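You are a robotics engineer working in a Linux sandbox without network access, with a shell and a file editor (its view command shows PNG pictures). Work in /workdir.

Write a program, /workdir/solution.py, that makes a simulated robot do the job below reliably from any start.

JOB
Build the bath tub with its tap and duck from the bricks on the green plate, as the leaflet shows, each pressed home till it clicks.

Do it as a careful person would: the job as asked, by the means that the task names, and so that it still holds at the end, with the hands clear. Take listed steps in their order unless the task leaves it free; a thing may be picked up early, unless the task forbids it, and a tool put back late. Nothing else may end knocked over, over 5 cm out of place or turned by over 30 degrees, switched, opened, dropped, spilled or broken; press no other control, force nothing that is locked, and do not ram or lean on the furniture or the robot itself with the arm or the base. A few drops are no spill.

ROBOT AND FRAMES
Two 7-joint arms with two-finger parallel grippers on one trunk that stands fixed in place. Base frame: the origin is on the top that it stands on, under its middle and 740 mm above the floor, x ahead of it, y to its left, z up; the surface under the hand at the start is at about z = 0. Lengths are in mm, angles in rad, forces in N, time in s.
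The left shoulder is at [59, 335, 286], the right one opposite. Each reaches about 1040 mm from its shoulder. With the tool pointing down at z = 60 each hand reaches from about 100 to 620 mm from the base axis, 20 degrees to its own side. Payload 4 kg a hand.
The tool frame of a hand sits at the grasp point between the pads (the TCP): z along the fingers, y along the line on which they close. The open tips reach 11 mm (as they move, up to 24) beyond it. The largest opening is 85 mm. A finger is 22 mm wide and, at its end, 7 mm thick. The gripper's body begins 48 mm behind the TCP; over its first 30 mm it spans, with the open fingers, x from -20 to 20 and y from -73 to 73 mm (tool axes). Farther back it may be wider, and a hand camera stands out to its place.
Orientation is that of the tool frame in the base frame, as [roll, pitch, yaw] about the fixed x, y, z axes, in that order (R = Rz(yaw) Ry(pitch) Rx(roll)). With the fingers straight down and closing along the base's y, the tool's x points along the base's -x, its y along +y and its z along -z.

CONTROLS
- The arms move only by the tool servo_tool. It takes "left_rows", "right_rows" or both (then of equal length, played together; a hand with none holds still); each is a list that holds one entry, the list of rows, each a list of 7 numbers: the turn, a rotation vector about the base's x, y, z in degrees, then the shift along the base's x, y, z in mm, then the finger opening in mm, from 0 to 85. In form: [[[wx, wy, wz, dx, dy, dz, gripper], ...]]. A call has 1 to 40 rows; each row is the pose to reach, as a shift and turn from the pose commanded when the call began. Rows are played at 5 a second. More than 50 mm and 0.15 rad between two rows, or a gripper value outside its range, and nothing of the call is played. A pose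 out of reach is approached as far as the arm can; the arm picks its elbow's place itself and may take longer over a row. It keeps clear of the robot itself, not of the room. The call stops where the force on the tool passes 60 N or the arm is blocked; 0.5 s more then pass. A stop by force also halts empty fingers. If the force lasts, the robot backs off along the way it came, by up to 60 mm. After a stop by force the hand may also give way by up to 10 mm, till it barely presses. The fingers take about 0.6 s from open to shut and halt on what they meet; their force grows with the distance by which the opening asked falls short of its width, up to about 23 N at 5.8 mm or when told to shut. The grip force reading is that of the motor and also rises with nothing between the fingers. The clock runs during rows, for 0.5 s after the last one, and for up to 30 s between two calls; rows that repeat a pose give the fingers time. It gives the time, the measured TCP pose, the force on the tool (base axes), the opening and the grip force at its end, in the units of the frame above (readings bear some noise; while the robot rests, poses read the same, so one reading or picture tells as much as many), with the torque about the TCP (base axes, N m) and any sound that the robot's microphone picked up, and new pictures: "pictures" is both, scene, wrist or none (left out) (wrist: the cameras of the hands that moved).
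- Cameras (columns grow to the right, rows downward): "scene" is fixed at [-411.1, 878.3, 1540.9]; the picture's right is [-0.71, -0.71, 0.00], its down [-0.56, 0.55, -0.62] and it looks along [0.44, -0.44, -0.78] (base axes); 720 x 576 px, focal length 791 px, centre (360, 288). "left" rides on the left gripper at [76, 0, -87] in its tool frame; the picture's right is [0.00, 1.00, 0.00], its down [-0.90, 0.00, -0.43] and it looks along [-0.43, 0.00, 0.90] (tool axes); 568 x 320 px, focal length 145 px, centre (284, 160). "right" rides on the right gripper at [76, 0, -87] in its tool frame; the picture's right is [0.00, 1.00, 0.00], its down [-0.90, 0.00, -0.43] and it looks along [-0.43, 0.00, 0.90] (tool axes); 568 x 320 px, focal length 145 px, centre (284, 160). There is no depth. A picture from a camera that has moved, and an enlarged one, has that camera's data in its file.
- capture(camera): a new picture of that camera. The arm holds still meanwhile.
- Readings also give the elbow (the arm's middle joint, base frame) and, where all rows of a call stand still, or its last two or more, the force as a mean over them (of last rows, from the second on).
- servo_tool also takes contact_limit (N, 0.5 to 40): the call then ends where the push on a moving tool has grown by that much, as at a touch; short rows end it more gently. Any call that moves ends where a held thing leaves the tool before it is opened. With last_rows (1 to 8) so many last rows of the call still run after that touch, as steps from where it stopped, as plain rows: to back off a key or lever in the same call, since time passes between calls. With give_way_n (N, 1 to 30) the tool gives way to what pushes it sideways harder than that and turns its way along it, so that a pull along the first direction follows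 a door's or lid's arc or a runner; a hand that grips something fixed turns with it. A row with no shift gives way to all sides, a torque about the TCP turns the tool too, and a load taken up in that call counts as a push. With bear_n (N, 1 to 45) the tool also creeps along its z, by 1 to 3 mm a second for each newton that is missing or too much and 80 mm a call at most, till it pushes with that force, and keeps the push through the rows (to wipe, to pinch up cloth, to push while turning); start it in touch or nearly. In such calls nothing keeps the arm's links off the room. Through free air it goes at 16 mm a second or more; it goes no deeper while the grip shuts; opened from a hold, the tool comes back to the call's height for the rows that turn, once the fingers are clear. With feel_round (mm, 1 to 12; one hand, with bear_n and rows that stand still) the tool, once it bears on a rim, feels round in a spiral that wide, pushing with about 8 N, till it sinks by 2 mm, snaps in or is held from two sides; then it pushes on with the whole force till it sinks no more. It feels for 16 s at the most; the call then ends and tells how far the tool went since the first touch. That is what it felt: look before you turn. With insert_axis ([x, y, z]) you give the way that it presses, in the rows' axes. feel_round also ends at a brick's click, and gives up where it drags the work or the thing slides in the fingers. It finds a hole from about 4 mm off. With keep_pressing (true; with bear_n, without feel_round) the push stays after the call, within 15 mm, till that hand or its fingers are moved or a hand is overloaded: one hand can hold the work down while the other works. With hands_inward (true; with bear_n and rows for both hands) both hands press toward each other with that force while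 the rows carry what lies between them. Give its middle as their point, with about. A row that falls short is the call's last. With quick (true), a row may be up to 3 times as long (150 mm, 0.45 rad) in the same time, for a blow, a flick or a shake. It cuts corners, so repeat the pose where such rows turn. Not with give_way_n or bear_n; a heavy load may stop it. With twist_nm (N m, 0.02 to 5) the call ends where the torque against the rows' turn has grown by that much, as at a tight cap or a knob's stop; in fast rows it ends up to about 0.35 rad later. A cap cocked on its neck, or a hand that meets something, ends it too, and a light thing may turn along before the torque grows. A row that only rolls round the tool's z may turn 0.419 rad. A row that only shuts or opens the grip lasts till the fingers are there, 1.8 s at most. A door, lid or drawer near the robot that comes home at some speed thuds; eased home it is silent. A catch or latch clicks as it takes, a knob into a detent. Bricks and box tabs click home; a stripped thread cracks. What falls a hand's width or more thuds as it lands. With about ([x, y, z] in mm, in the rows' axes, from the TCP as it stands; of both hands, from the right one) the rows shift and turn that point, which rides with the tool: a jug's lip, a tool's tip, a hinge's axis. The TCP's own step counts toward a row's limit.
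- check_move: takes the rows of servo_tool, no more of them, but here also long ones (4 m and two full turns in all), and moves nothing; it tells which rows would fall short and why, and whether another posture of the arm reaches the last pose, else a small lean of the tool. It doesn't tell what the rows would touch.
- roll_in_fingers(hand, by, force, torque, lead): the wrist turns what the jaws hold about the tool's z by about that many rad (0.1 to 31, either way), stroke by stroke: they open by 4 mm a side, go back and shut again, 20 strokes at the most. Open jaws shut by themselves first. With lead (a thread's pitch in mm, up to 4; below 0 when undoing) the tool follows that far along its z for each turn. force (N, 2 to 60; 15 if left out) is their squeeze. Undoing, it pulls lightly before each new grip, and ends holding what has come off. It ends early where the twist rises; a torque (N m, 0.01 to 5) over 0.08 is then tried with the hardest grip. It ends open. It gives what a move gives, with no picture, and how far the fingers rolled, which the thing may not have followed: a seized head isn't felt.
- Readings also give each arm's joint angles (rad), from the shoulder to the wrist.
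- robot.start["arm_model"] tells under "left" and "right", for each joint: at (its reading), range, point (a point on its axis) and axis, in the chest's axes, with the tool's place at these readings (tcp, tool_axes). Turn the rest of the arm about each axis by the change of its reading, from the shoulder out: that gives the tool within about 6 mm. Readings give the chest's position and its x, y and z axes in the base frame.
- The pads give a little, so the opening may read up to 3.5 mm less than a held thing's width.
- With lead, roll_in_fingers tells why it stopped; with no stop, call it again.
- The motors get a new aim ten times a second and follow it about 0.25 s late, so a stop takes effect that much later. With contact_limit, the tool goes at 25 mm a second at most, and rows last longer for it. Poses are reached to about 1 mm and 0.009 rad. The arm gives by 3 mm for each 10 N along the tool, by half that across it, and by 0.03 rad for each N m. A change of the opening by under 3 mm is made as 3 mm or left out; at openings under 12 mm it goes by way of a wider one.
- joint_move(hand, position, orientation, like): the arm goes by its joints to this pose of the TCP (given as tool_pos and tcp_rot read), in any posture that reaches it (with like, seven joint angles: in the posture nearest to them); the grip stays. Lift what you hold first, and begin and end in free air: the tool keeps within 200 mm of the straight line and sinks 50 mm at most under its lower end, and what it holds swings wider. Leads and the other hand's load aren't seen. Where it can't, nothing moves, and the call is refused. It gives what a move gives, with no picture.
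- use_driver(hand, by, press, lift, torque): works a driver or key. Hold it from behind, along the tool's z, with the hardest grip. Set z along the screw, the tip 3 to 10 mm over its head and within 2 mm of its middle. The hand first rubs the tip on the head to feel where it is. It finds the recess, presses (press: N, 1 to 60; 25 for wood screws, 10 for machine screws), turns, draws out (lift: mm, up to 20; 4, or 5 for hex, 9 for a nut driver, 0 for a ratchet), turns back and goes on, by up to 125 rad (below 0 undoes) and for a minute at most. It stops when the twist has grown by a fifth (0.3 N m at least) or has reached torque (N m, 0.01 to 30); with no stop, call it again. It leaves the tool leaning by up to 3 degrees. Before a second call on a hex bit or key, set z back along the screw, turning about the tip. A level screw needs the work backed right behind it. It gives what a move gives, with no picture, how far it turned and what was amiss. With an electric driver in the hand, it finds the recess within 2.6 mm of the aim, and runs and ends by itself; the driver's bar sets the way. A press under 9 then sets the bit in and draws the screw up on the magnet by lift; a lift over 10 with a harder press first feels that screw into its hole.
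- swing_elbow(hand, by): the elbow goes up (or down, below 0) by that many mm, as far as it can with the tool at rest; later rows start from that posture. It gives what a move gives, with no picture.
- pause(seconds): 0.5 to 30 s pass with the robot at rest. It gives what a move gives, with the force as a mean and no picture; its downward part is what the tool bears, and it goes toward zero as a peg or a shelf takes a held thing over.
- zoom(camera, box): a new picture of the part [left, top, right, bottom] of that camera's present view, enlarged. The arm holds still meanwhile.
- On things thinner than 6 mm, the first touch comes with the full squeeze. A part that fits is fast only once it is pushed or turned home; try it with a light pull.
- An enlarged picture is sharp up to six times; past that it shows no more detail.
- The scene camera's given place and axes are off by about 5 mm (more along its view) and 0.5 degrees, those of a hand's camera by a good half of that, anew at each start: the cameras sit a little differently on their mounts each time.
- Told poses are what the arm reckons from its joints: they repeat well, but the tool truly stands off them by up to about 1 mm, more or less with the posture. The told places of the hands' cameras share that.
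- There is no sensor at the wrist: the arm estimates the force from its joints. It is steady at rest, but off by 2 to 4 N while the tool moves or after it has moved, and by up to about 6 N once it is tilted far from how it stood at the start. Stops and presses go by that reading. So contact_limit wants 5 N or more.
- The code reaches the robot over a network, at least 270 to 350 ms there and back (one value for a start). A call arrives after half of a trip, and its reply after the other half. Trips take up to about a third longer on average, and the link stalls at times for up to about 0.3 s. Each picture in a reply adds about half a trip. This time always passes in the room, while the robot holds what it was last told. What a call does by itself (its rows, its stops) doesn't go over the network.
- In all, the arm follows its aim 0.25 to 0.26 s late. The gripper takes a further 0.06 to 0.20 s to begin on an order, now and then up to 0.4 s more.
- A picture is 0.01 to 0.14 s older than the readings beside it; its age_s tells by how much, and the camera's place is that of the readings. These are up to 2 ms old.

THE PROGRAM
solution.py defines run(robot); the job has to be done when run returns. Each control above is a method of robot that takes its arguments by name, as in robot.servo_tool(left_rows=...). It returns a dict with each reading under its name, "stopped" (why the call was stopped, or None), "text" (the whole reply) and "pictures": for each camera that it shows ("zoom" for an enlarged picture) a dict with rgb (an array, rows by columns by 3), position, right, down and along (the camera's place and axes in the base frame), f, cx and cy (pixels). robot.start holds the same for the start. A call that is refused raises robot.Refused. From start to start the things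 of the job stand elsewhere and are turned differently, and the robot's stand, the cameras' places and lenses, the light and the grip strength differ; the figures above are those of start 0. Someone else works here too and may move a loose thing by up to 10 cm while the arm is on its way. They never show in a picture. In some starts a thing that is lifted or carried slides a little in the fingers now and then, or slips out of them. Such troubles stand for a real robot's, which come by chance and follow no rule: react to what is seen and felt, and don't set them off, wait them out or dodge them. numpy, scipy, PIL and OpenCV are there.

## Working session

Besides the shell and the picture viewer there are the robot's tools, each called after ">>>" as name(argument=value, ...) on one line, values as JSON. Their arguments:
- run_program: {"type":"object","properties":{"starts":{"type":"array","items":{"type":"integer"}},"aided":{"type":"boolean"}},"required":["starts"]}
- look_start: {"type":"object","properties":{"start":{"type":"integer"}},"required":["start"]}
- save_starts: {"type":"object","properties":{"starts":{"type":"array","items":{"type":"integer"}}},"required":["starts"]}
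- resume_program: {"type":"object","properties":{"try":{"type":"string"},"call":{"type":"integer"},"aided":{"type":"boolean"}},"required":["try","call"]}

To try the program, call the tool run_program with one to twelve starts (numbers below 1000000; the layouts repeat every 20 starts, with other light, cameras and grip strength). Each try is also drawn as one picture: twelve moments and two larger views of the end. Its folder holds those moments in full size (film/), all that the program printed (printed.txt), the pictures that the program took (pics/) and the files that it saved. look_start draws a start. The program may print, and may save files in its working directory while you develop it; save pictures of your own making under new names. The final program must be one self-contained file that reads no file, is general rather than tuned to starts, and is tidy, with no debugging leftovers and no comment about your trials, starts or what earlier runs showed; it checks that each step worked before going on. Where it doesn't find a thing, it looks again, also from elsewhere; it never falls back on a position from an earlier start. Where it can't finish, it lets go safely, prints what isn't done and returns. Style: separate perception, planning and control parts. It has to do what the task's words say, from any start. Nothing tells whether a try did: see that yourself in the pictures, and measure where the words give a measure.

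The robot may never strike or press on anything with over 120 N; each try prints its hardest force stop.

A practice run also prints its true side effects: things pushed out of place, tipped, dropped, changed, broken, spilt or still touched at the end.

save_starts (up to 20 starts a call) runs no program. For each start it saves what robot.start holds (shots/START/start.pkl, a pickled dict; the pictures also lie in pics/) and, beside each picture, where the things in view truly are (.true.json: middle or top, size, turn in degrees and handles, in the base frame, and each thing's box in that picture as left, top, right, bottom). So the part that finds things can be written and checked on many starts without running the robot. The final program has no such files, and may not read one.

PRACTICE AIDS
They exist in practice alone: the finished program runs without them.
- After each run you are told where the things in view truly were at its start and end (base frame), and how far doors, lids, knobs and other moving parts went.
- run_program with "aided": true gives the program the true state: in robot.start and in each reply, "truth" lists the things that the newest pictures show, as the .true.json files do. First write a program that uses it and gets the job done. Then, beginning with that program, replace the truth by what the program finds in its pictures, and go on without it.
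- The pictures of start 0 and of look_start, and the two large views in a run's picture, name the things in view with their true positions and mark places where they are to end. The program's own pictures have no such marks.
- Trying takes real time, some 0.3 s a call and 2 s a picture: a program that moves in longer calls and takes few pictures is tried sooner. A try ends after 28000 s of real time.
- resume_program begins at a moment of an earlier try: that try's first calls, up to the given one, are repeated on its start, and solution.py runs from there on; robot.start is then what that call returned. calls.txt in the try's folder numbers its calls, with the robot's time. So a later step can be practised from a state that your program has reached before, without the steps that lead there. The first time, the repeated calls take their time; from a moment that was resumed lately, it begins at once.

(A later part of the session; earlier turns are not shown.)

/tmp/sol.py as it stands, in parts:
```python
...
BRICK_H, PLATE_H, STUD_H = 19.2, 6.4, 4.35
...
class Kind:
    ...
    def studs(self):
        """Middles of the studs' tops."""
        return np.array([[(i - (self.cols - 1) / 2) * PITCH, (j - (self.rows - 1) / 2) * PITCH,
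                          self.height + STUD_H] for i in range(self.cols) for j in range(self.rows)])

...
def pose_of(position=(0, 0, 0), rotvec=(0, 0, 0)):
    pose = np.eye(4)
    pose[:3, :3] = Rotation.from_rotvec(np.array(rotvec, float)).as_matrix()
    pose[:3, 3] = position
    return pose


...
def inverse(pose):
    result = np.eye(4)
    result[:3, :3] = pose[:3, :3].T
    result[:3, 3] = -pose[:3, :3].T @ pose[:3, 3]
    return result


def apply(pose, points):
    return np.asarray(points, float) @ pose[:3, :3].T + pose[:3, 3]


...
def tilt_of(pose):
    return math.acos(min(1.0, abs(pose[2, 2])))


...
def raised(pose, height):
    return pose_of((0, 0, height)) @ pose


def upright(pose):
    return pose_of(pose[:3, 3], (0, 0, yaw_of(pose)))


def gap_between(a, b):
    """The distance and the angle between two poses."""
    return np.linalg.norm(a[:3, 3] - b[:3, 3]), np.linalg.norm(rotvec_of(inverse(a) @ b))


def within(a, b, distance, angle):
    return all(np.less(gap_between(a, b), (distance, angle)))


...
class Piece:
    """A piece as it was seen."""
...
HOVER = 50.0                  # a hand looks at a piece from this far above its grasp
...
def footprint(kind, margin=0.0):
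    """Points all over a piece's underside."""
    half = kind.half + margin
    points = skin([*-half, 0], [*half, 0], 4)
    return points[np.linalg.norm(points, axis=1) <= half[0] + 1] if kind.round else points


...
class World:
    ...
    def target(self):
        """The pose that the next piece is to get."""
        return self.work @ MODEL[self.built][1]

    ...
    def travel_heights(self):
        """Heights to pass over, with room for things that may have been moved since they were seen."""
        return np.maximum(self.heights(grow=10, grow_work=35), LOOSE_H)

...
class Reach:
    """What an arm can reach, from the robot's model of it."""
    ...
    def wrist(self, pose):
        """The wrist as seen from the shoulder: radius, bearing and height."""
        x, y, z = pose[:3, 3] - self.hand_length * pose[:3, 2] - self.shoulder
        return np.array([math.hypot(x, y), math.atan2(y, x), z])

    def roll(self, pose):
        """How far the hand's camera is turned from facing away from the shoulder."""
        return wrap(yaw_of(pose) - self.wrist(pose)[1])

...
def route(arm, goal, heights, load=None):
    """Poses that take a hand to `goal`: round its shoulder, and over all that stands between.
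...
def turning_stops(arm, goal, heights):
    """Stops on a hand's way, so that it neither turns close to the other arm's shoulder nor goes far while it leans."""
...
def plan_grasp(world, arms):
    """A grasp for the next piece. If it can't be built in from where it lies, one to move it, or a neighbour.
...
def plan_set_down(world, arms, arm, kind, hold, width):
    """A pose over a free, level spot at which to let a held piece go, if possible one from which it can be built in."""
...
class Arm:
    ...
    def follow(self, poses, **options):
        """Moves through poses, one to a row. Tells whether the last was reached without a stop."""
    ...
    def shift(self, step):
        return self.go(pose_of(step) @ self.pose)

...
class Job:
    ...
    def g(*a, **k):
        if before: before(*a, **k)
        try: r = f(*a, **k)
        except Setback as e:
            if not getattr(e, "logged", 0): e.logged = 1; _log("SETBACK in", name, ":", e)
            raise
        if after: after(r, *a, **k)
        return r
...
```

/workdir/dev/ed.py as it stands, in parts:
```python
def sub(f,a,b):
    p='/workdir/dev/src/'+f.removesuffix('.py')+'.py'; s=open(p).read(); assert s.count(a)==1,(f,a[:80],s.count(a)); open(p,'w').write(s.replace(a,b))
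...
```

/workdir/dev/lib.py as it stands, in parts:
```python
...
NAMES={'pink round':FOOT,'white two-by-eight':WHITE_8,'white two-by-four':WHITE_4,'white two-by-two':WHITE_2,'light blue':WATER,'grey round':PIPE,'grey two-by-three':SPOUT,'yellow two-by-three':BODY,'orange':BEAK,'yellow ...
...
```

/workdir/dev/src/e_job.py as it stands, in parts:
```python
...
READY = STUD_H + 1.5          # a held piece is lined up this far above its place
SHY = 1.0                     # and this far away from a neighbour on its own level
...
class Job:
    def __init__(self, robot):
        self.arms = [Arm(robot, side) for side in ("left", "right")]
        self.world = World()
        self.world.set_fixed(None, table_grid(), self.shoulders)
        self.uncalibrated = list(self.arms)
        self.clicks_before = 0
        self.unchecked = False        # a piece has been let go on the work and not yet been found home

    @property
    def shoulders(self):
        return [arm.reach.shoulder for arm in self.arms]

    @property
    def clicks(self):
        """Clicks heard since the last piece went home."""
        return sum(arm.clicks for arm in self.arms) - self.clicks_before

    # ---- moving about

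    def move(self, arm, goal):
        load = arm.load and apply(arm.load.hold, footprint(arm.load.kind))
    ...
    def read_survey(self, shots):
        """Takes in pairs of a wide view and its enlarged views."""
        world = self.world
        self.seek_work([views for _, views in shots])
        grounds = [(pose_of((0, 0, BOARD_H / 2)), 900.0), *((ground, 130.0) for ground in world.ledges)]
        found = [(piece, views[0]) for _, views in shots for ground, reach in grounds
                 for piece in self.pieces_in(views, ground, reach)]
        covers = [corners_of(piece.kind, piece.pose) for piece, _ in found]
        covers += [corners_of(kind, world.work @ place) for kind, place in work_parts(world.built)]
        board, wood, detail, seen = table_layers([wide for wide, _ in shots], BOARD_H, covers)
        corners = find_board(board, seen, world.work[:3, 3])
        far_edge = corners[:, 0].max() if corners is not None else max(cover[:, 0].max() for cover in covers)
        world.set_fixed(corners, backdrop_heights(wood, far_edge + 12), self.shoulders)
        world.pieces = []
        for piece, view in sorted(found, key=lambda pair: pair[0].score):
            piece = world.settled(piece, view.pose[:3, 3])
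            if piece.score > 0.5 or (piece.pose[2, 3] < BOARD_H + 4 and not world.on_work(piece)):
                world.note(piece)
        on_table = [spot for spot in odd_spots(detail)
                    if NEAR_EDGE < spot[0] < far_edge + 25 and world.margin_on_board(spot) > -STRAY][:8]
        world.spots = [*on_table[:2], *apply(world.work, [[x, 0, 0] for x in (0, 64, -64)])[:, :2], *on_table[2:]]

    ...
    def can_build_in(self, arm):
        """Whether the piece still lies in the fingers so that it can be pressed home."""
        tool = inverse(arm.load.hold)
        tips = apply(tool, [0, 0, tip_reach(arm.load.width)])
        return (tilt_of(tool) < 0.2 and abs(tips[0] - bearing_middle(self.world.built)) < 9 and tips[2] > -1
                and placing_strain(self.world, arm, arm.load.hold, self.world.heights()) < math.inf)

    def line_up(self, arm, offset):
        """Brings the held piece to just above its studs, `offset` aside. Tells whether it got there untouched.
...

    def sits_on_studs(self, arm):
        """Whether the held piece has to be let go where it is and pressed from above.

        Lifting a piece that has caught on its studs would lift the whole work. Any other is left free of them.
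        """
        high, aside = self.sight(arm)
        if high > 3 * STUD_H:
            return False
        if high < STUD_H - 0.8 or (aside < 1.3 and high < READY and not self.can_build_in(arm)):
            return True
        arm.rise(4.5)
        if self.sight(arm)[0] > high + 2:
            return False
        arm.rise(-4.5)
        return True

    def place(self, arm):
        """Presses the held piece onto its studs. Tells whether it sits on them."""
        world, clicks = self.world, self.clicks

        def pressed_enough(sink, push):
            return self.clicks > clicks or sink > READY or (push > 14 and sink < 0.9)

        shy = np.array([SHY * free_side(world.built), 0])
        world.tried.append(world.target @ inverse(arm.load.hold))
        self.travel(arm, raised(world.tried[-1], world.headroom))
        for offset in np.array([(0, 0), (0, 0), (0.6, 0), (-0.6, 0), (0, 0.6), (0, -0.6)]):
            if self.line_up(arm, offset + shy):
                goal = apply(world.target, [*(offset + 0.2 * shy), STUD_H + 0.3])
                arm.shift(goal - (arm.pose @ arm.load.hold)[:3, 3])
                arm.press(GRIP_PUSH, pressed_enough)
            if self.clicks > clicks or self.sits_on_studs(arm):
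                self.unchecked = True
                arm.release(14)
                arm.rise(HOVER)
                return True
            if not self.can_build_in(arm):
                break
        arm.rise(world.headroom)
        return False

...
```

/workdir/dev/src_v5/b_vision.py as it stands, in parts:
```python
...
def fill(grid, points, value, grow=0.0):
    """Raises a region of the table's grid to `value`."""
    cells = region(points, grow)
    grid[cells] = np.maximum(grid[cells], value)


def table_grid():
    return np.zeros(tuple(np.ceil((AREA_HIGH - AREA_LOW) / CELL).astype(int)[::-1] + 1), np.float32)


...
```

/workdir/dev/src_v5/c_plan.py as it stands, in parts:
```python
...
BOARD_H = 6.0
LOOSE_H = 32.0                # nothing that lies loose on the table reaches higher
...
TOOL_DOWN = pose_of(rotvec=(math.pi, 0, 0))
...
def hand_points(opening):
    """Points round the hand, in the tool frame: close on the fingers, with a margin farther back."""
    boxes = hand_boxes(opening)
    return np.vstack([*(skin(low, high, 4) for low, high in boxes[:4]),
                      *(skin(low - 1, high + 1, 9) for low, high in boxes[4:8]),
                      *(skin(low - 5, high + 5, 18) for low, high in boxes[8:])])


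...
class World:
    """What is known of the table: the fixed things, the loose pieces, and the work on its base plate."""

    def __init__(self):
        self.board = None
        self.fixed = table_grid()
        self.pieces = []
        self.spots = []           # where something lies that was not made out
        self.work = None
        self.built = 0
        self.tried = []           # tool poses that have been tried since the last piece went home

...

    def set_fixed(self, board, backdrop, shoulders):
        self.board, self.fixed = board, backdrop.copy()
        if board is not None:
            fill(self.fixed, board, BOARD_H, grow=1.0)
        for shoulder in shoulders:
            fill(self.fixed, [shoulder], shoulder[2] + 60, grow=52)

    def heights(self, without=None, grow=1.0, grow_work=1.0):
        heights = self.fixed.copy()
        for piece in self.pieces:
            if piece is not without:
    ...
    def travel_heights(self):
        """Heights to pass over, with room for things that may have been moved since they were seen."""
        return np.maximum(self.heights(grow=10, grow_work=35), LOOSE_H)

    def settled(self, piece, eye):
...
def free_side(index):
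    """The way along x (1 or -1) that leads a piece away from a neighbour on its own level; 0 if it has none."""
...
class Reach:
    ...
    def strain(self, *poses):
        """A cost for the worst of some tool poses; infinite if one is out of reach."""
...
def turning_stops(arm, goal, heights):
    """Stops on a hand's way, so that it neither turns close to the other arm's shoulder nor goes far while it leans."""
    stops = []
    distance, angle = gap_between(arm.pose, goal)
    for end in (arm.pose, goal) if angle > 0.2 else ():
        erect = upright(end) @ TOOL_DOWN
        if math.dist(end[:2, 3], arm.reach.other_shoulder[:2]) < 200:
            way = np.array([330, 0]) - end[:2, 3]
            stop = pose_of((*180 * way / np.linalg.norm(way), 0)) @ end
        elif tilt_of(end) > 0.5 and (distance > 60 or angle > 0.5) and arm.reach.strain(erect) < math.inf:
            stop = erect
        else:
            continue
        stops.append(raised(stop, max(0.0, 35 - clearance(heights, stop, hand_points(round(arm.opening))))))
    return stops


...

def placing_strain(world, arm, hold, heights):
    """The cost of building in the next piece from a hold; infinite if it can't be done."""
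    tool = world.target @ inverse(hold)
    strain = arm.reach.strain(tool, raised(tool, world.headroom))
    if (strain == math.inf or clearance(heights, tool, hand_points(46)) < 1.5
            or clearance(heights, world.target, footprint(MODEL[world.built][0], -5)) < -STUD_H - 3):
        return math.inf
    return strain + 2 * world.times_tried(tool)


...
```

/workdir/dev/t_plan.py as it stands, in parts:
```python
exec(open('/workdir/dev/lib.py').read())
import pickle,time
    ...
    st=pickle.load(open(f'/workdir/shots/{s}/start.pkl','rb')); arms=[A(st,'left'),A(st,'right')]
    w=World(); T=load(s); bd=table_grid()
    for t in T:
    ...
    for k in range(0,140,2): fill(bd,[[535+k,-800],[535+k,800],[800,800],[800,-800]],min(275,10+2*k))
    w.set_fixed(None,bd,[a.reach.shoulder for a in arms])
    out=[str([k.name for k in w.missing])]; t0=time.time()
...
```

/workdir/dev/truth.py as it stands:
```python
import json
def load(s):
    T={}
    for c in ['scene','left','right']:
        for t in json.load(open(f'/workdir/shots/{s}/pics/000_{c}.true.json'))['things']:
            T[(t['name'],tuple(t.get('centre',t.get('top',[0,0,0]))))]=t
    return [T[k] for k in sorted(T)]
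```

```bash
cd /workdir; python - <<'E'
import sys; sys.path.insert(0,'/workdir/dev')
from ed import *
# shoulders: only grasps and set-downs mind them as columns; ways keep off them by their stops
sub('c_plan.py','''    def __init__(self):
        self.board = None
        self.fixed = table_grid()
''','''    def __init__(self, shoulders):
        self.shoulders = shoulders
        self.board = None
        self.fixed = table_grid()
''')
sub('c_plan.py','''    def set_fixed(self, board, backdrop, shoulders):
        self.board, self.fixed = board, backdrop.copy()
        if board is not None:
            fill(self.fixed, board, BOARD_H, grow=1.0)
        for shoulder in shoulders:
            fill(self.fixed, [shoulder], shoulder[2] + 60, grow=52)

    def heights(self, without=None, grow=1.0, grow_work=1.0):
        heights = self.fixed.copy()
''','''    def set_fixed(self, board, backdrop):
        self.board, self.fixed = board, backdrop.copy()
        if board is not None:
            fill(self.fixed, board, BOARD_H, grow=1.0)

    def heights(self, without=None, grow=1.0, grow_work=1.0, with_shoulders=True):
        heights = self.fixed.copy()
        for shoulder in self.shoulders if with_shoulders else ():
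            fill(heights, [shoulder], shoulder[2] + 60, grow=52)
''')
sub('c_plan.py','''        """Heights to pass over, with room for things that may have been moved since they were seen."""
        return np.maximum(self.heights(grow=10, grow_work=35), LOOSE_H)
''','''        """Heights to pass over, with room for things that may have been moved. The shoulders are gone round."""
        return np.maximum(self.heights(grow=10, grow_work=35, with_shoulders=False), LOOSE_H)
''')
sub('c_plan.py','''    """Stops on a hand's way, so that it neither turns close to the other arm's shoulder nor goes far while it leans."""
    stops = []
    distance, angle = gap_between(arm.pose, goal)
    for end in (arm.pose, goal) if angle > 0.2 else ():
        erect = upright(end) @ TOOL_DOWN
        if math.dist(end[:2, 3], arm.reach.other_shoulder[:2]) < 200:
            way = np.array([330, 0]) - end[:2, 3]
            stop = pose_of((*180 * way / np.linalg.norm(way), 0)) @ end
        elif tilt_of(end) > 0.5 and (distance > 60 or angle > 0.5) and arm.reach.strain(erect) < math.inf:
            stop = erect
''','''    """Stops on a hand's way, so that it neither sweeps past the other arm's shoulder nor goes far while it leans."""
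    reach, stops = arm.reach, []
    distance, angle = gap_between(arm.pose, goal)
    for end in (arm.pose, goal):
        erect = upright(end) @ TOOL_DOWN
        if math.dist(end[:2, 3], reach.other_shoulder[:2]) < 200 and (distance > 60 or angle > 0.2):
            stop = pose_of((150, reach.outward * 100, 0)) @ end
        elif tilt_of(end) > 0.5 and angle > (0.2 if distance > 60 else 0.5) and reach.strain(erect) < math.inf:
            stop = erect
''')
sub('c_plan.py','''def placing_strain(world, arm, hold, heights):
    """The cost of building in the next piece from a hold; infinite if it can't be done."""''','''def placing_strain(world, arm, hold, heights, room=2.5):
    """The cost of building in the next piece from a hold; infinite if that leaves the hand less than some room."""''')
sub('c_plan.py','hand_points(46)) < 1.5\n','hand_points(46)) < room\n')
sub('e_job.py','''        self.world = World()
        self.world.set_fixed(None, table_grid(), self.shoulders)
''','''        self.world = World([arm.reach.shoulder for arm in self.arms])
''')
sub('e_job.py','''    @property
    def shoulders(self):
        return [arm.reach.shoulder for arm in self.arms]

''','')
sub('e_job.py','far_edge + 12), self.shoulders)','far_edge + 12))')
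sub('e_job.py','self.world.heights()) < math.inf)','self.world.heights(), room=0.5) < math.inf)')
sub('e_job.py','(aside < 1.3 and high < READY and not','(aside < 1.3 and high < STUD_H + 0.7 and not')
sub('e_job.py','''    def sits_on_studs(self, arm):''','''    def lower_to_studs(self, arm, offset):
        """Brings the lined-up piece down to its studs. It meets a neighbour from the side, and is guided by it."""
        side, origin = free_side(self.world.built), (arm.pose @ arm.load.hold)[:3, 3]
        asides = side * SHY * np.array([1.5, 1.5, -0.3]) if side else [0]
        spots = apply(self.world.target, [[offset[0] + aside, offset[1], STUD_H + 0.3] for aside in asides])
        arm.follow([pose_of(spot - origin) @ arm.pose for spot in spots])

    def sits_on_studs(self, arm):''')
sub('e_job.py','''        shy = np.array([SHY * free_side(world.built), 0])
''','')
sub('e_job.py','''            if self.line_up(arm, offset + shy):
                goal = apply(world.target, [*(offset + 0.2 * shy), STUD_H + 0.3])
                arm.shift(goal - (arm.pose @ arm.load.hold)[:3, 3])
''','''            if self.line_up(arm, offset + [SHY * free_side(world.built), 0]):
                self.lower_to_studs(arm, offset)
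''')
E
grep -n "World()\|set_fixed" dev/*.py | cut -c1-160; sed -i 's/w=World();/w=World([a.reach.shoulder for a in arms]);/; s/w.set_fixed(None,bd,\[a.reach.shoulder for a in arms\])/w.set_fixed(None,bd)/' dev/t_plan.py; dev/make.sh; awk 'length>120' dev/src/*.py; grep -n "def fill" -A22 dev/src/b_vision.py
```

```text
dev/t_fall.py:6:    d=pickle.load(open(f'/workdir/runs/020_start{s}/data.pkl','rb')); w=World(); w.work=d['work']; w.built=d['built']
dev/t_plan.py:10:    w=World(); T=load(s); bd=table_grid()
dev/t_plan.py:19:    w.set_fixed(None,bd,[a.reach.shoulder for a in arms])
dev/t_right.py:10:    arms=[A(st,'left'),A(st,'right')]; w=World(); w.work=pose_of((350,50,6)); w.set_fixed(None,table_grid(),[a.reach.shoulder for a in arms])
2218 solution.py
673:def fill(grid, points, value, grow=0.0):
674-    """Raises a region of the table's grid to `value`."""
675-    cells = region(points, grow)
676-    grid[cells] = np.maximum(grid[cells], value)
677-
678-
679-def table_grid():
680-    return np.zeros(tuple(np.ceil((AREA_HIGH - AREA_LOW) / CELL).astype(int)[::-1] + 1), np.float32)
681-
682-
683-def table_layers(views, height, covers):
684-    """Maps of the table, seen from above: where views show the board, bare wood, corners, or anything at all."""
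685-    rows, cols = np.indices(table_grid().shape)
686-    points = np.column_stack([places_of(rows.ravel(), cols.ravel()), np.full(cols.size, height)])
687-    board, wood, detail, seen = (table_grid() for _ in range(4))
688-    for view in views:
689-        flat = view.rectify(cv2.GaussianBlur(view.rgb, (0, 0), 0.6), pose_of((0, 0, height)), AREA_LOW, AREA_HIGH, CELL)
690-        red, green, blue = cv2.split(flat)
691-        covered = table_grid()
692-        eye = view.pose[:3, 3]
693-        for corners in covers:
694-            fill(covered, eye + (corners - eye) * ((height - eye[2]) / (corners[:, 2:] - eye[2])), 1, grow=5)
695-        clear = view.shows(points, 1).reshape(rows.shape) & (covered == 0)
```

```bash
cd /workdir; export OMP_NUM_THREADS=1; cat > dev/t_route.py <<'E'
exec(open('/workdir/dev/lib.py').read())
import pickle,time
from truth import load
class A:
    def __init__(s,st,side):
        s.side=side; s.reach=Reach(st,side); s.pose=s.reach.rest; s.joints=np.zeros(7); s.opening=46
def mv(arm,goal,w,tag,out,load=None):
    H=w.travel_heights(); P=hand_points(46)
    for stop in [*turning_stops(arm,goal,H),goal]:
        arm.joints[6]=arm.reach.roll_sense*arm.reach.roll(arm.pose)
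        r=route(arm,stop,H,load)
        own=min(np.linalg.norm(apply(p,P)[:,:2]-arm.reach.shoulder[:2],axis=1).min() for p in r)
        oth=min(np.linalg.norm(apply(p,P)[:,:2]-arm.reach.other_shoulder[:2],axis=1).min() for p in r)
        span=max(math.hypot(*arm.reach.wrist(p)[[0,2]]) for p in r)
        if own<52 or oth<52 or span>arm.reach.far+3: out.append(f'{tag}{arm.side[0]}:{arm.pose[:2,3].round().astype(int).tolist()}->{stop[:2,3].round().astype(int).tolist()} own{own:.0f} oth{oth:.0f} span{span-arm.reach.far:.0f}')
        arm.pose=stop
for s in range(int(sys.argv[1]),20,2):
    st=pickle.load(open(f'/workdir/shots/{s}/start.pkl','rb')); arms=[A(st,'left'),A(st,'right')]
    w=World([a.reach.shoulder for a in arms]); T=load(s); bd=table_grid()
    for t in T:
        if 'leaflet' in t['name']:
            x0=t['centre'][0]-96
            for k in range(0,140,2): fill(bd,[[x0+k,95],[x0+k,640],[800,640],[800,95]],min(275,10+2*k))
        if 'green' in t['name']: w.work=pose_of((*t['centre'][:2],6),(0,0,math.radians(t['yaw'])))
        for n,k in NAMES.items():
            if t['name'].startswith(n): w.pieces.append(Piece(k,pose_of((*t['centre'][:2],0.0),(0,0,math.radians(t['yaw'])))))
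    for k in range(0,140,2): fill(bd,[[535+k,-800],[535+k,800],[800,800],[800,-800]],min(275,10+2*k))
    w.set_fixed(None,bd); out=[]; n=0; downs=0
    while w.built<14 and n<30:
        n+=1; g=plan_grasp(w,arms)
        if g is None: out.append('NONE'); w.built+=1; continue
        for o in arms:
            if o is not g.arm and not within(o.pose,o.reach.rest,20,.2): mv(o,o.reach.rest,w,'park',out)
        mv(g.arm,g.hover,w,'hover',out); g.arm.pose=g.entry
        w.pieces.remove(g.piece); ld=apply(g.hold,footprint(g.piece.kind))
        if g.direct: mv(g.arm,raised(w.target@inverse(g.hold),w.headroom),w,'place',out,ld); w.built+=1
        else:
            p=plan_set_down(w,arms,g.arm,g.piece.kind,g.hold,g.width); downs+=1
            mv(g.arm,raised(p@inverse(g.hold),HOVER),w,'down',out,ld)
            w.pieces.append(Piece(g.piece.kind,p))
    print(s,'downs',downs,' | '.join(out),flush=True)
E
(python dev/t_route.py 0 > /tmp/r0.txt 2>&1 & python dev/t_route.py 1 > /tmp/r1.txt 2>&1; wait); sort -n /tmp/r0.txt /tmp/r1.txt | cut -c1-500
```

```text
0 downs 2 
1 downs 2 
2 downs 3 
3 downs 2 
4 downs 4 
5 downs 2 
6 downs 3 
7 downs 6 hoverl:[335, -211]->[185, -311] own501 oth51 span-99 | downl:[185, -311]->[335, -211] own501 oth51 span-100
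8 downs 4 hoverr:[320, 195]->[170, 295] own530 oth50 span-42 | downr:[170, 295]->[320, 195] own530 oth50 span-43
9 downs 4 NONE
10 downs 5 
11 downs 2 
12 downs 5 
13 downs 2 hoverr:[335, 155]->[185, 255] own487 oth51 span-113 | placer:[185, 255]->[335, 155] own487 oth51 span-113 | NONE
14 downs 5 
15 downs 4 
16 downs 4 
17 downs 5 
18 downs 2 NONE
19 downs 2 NONE
```

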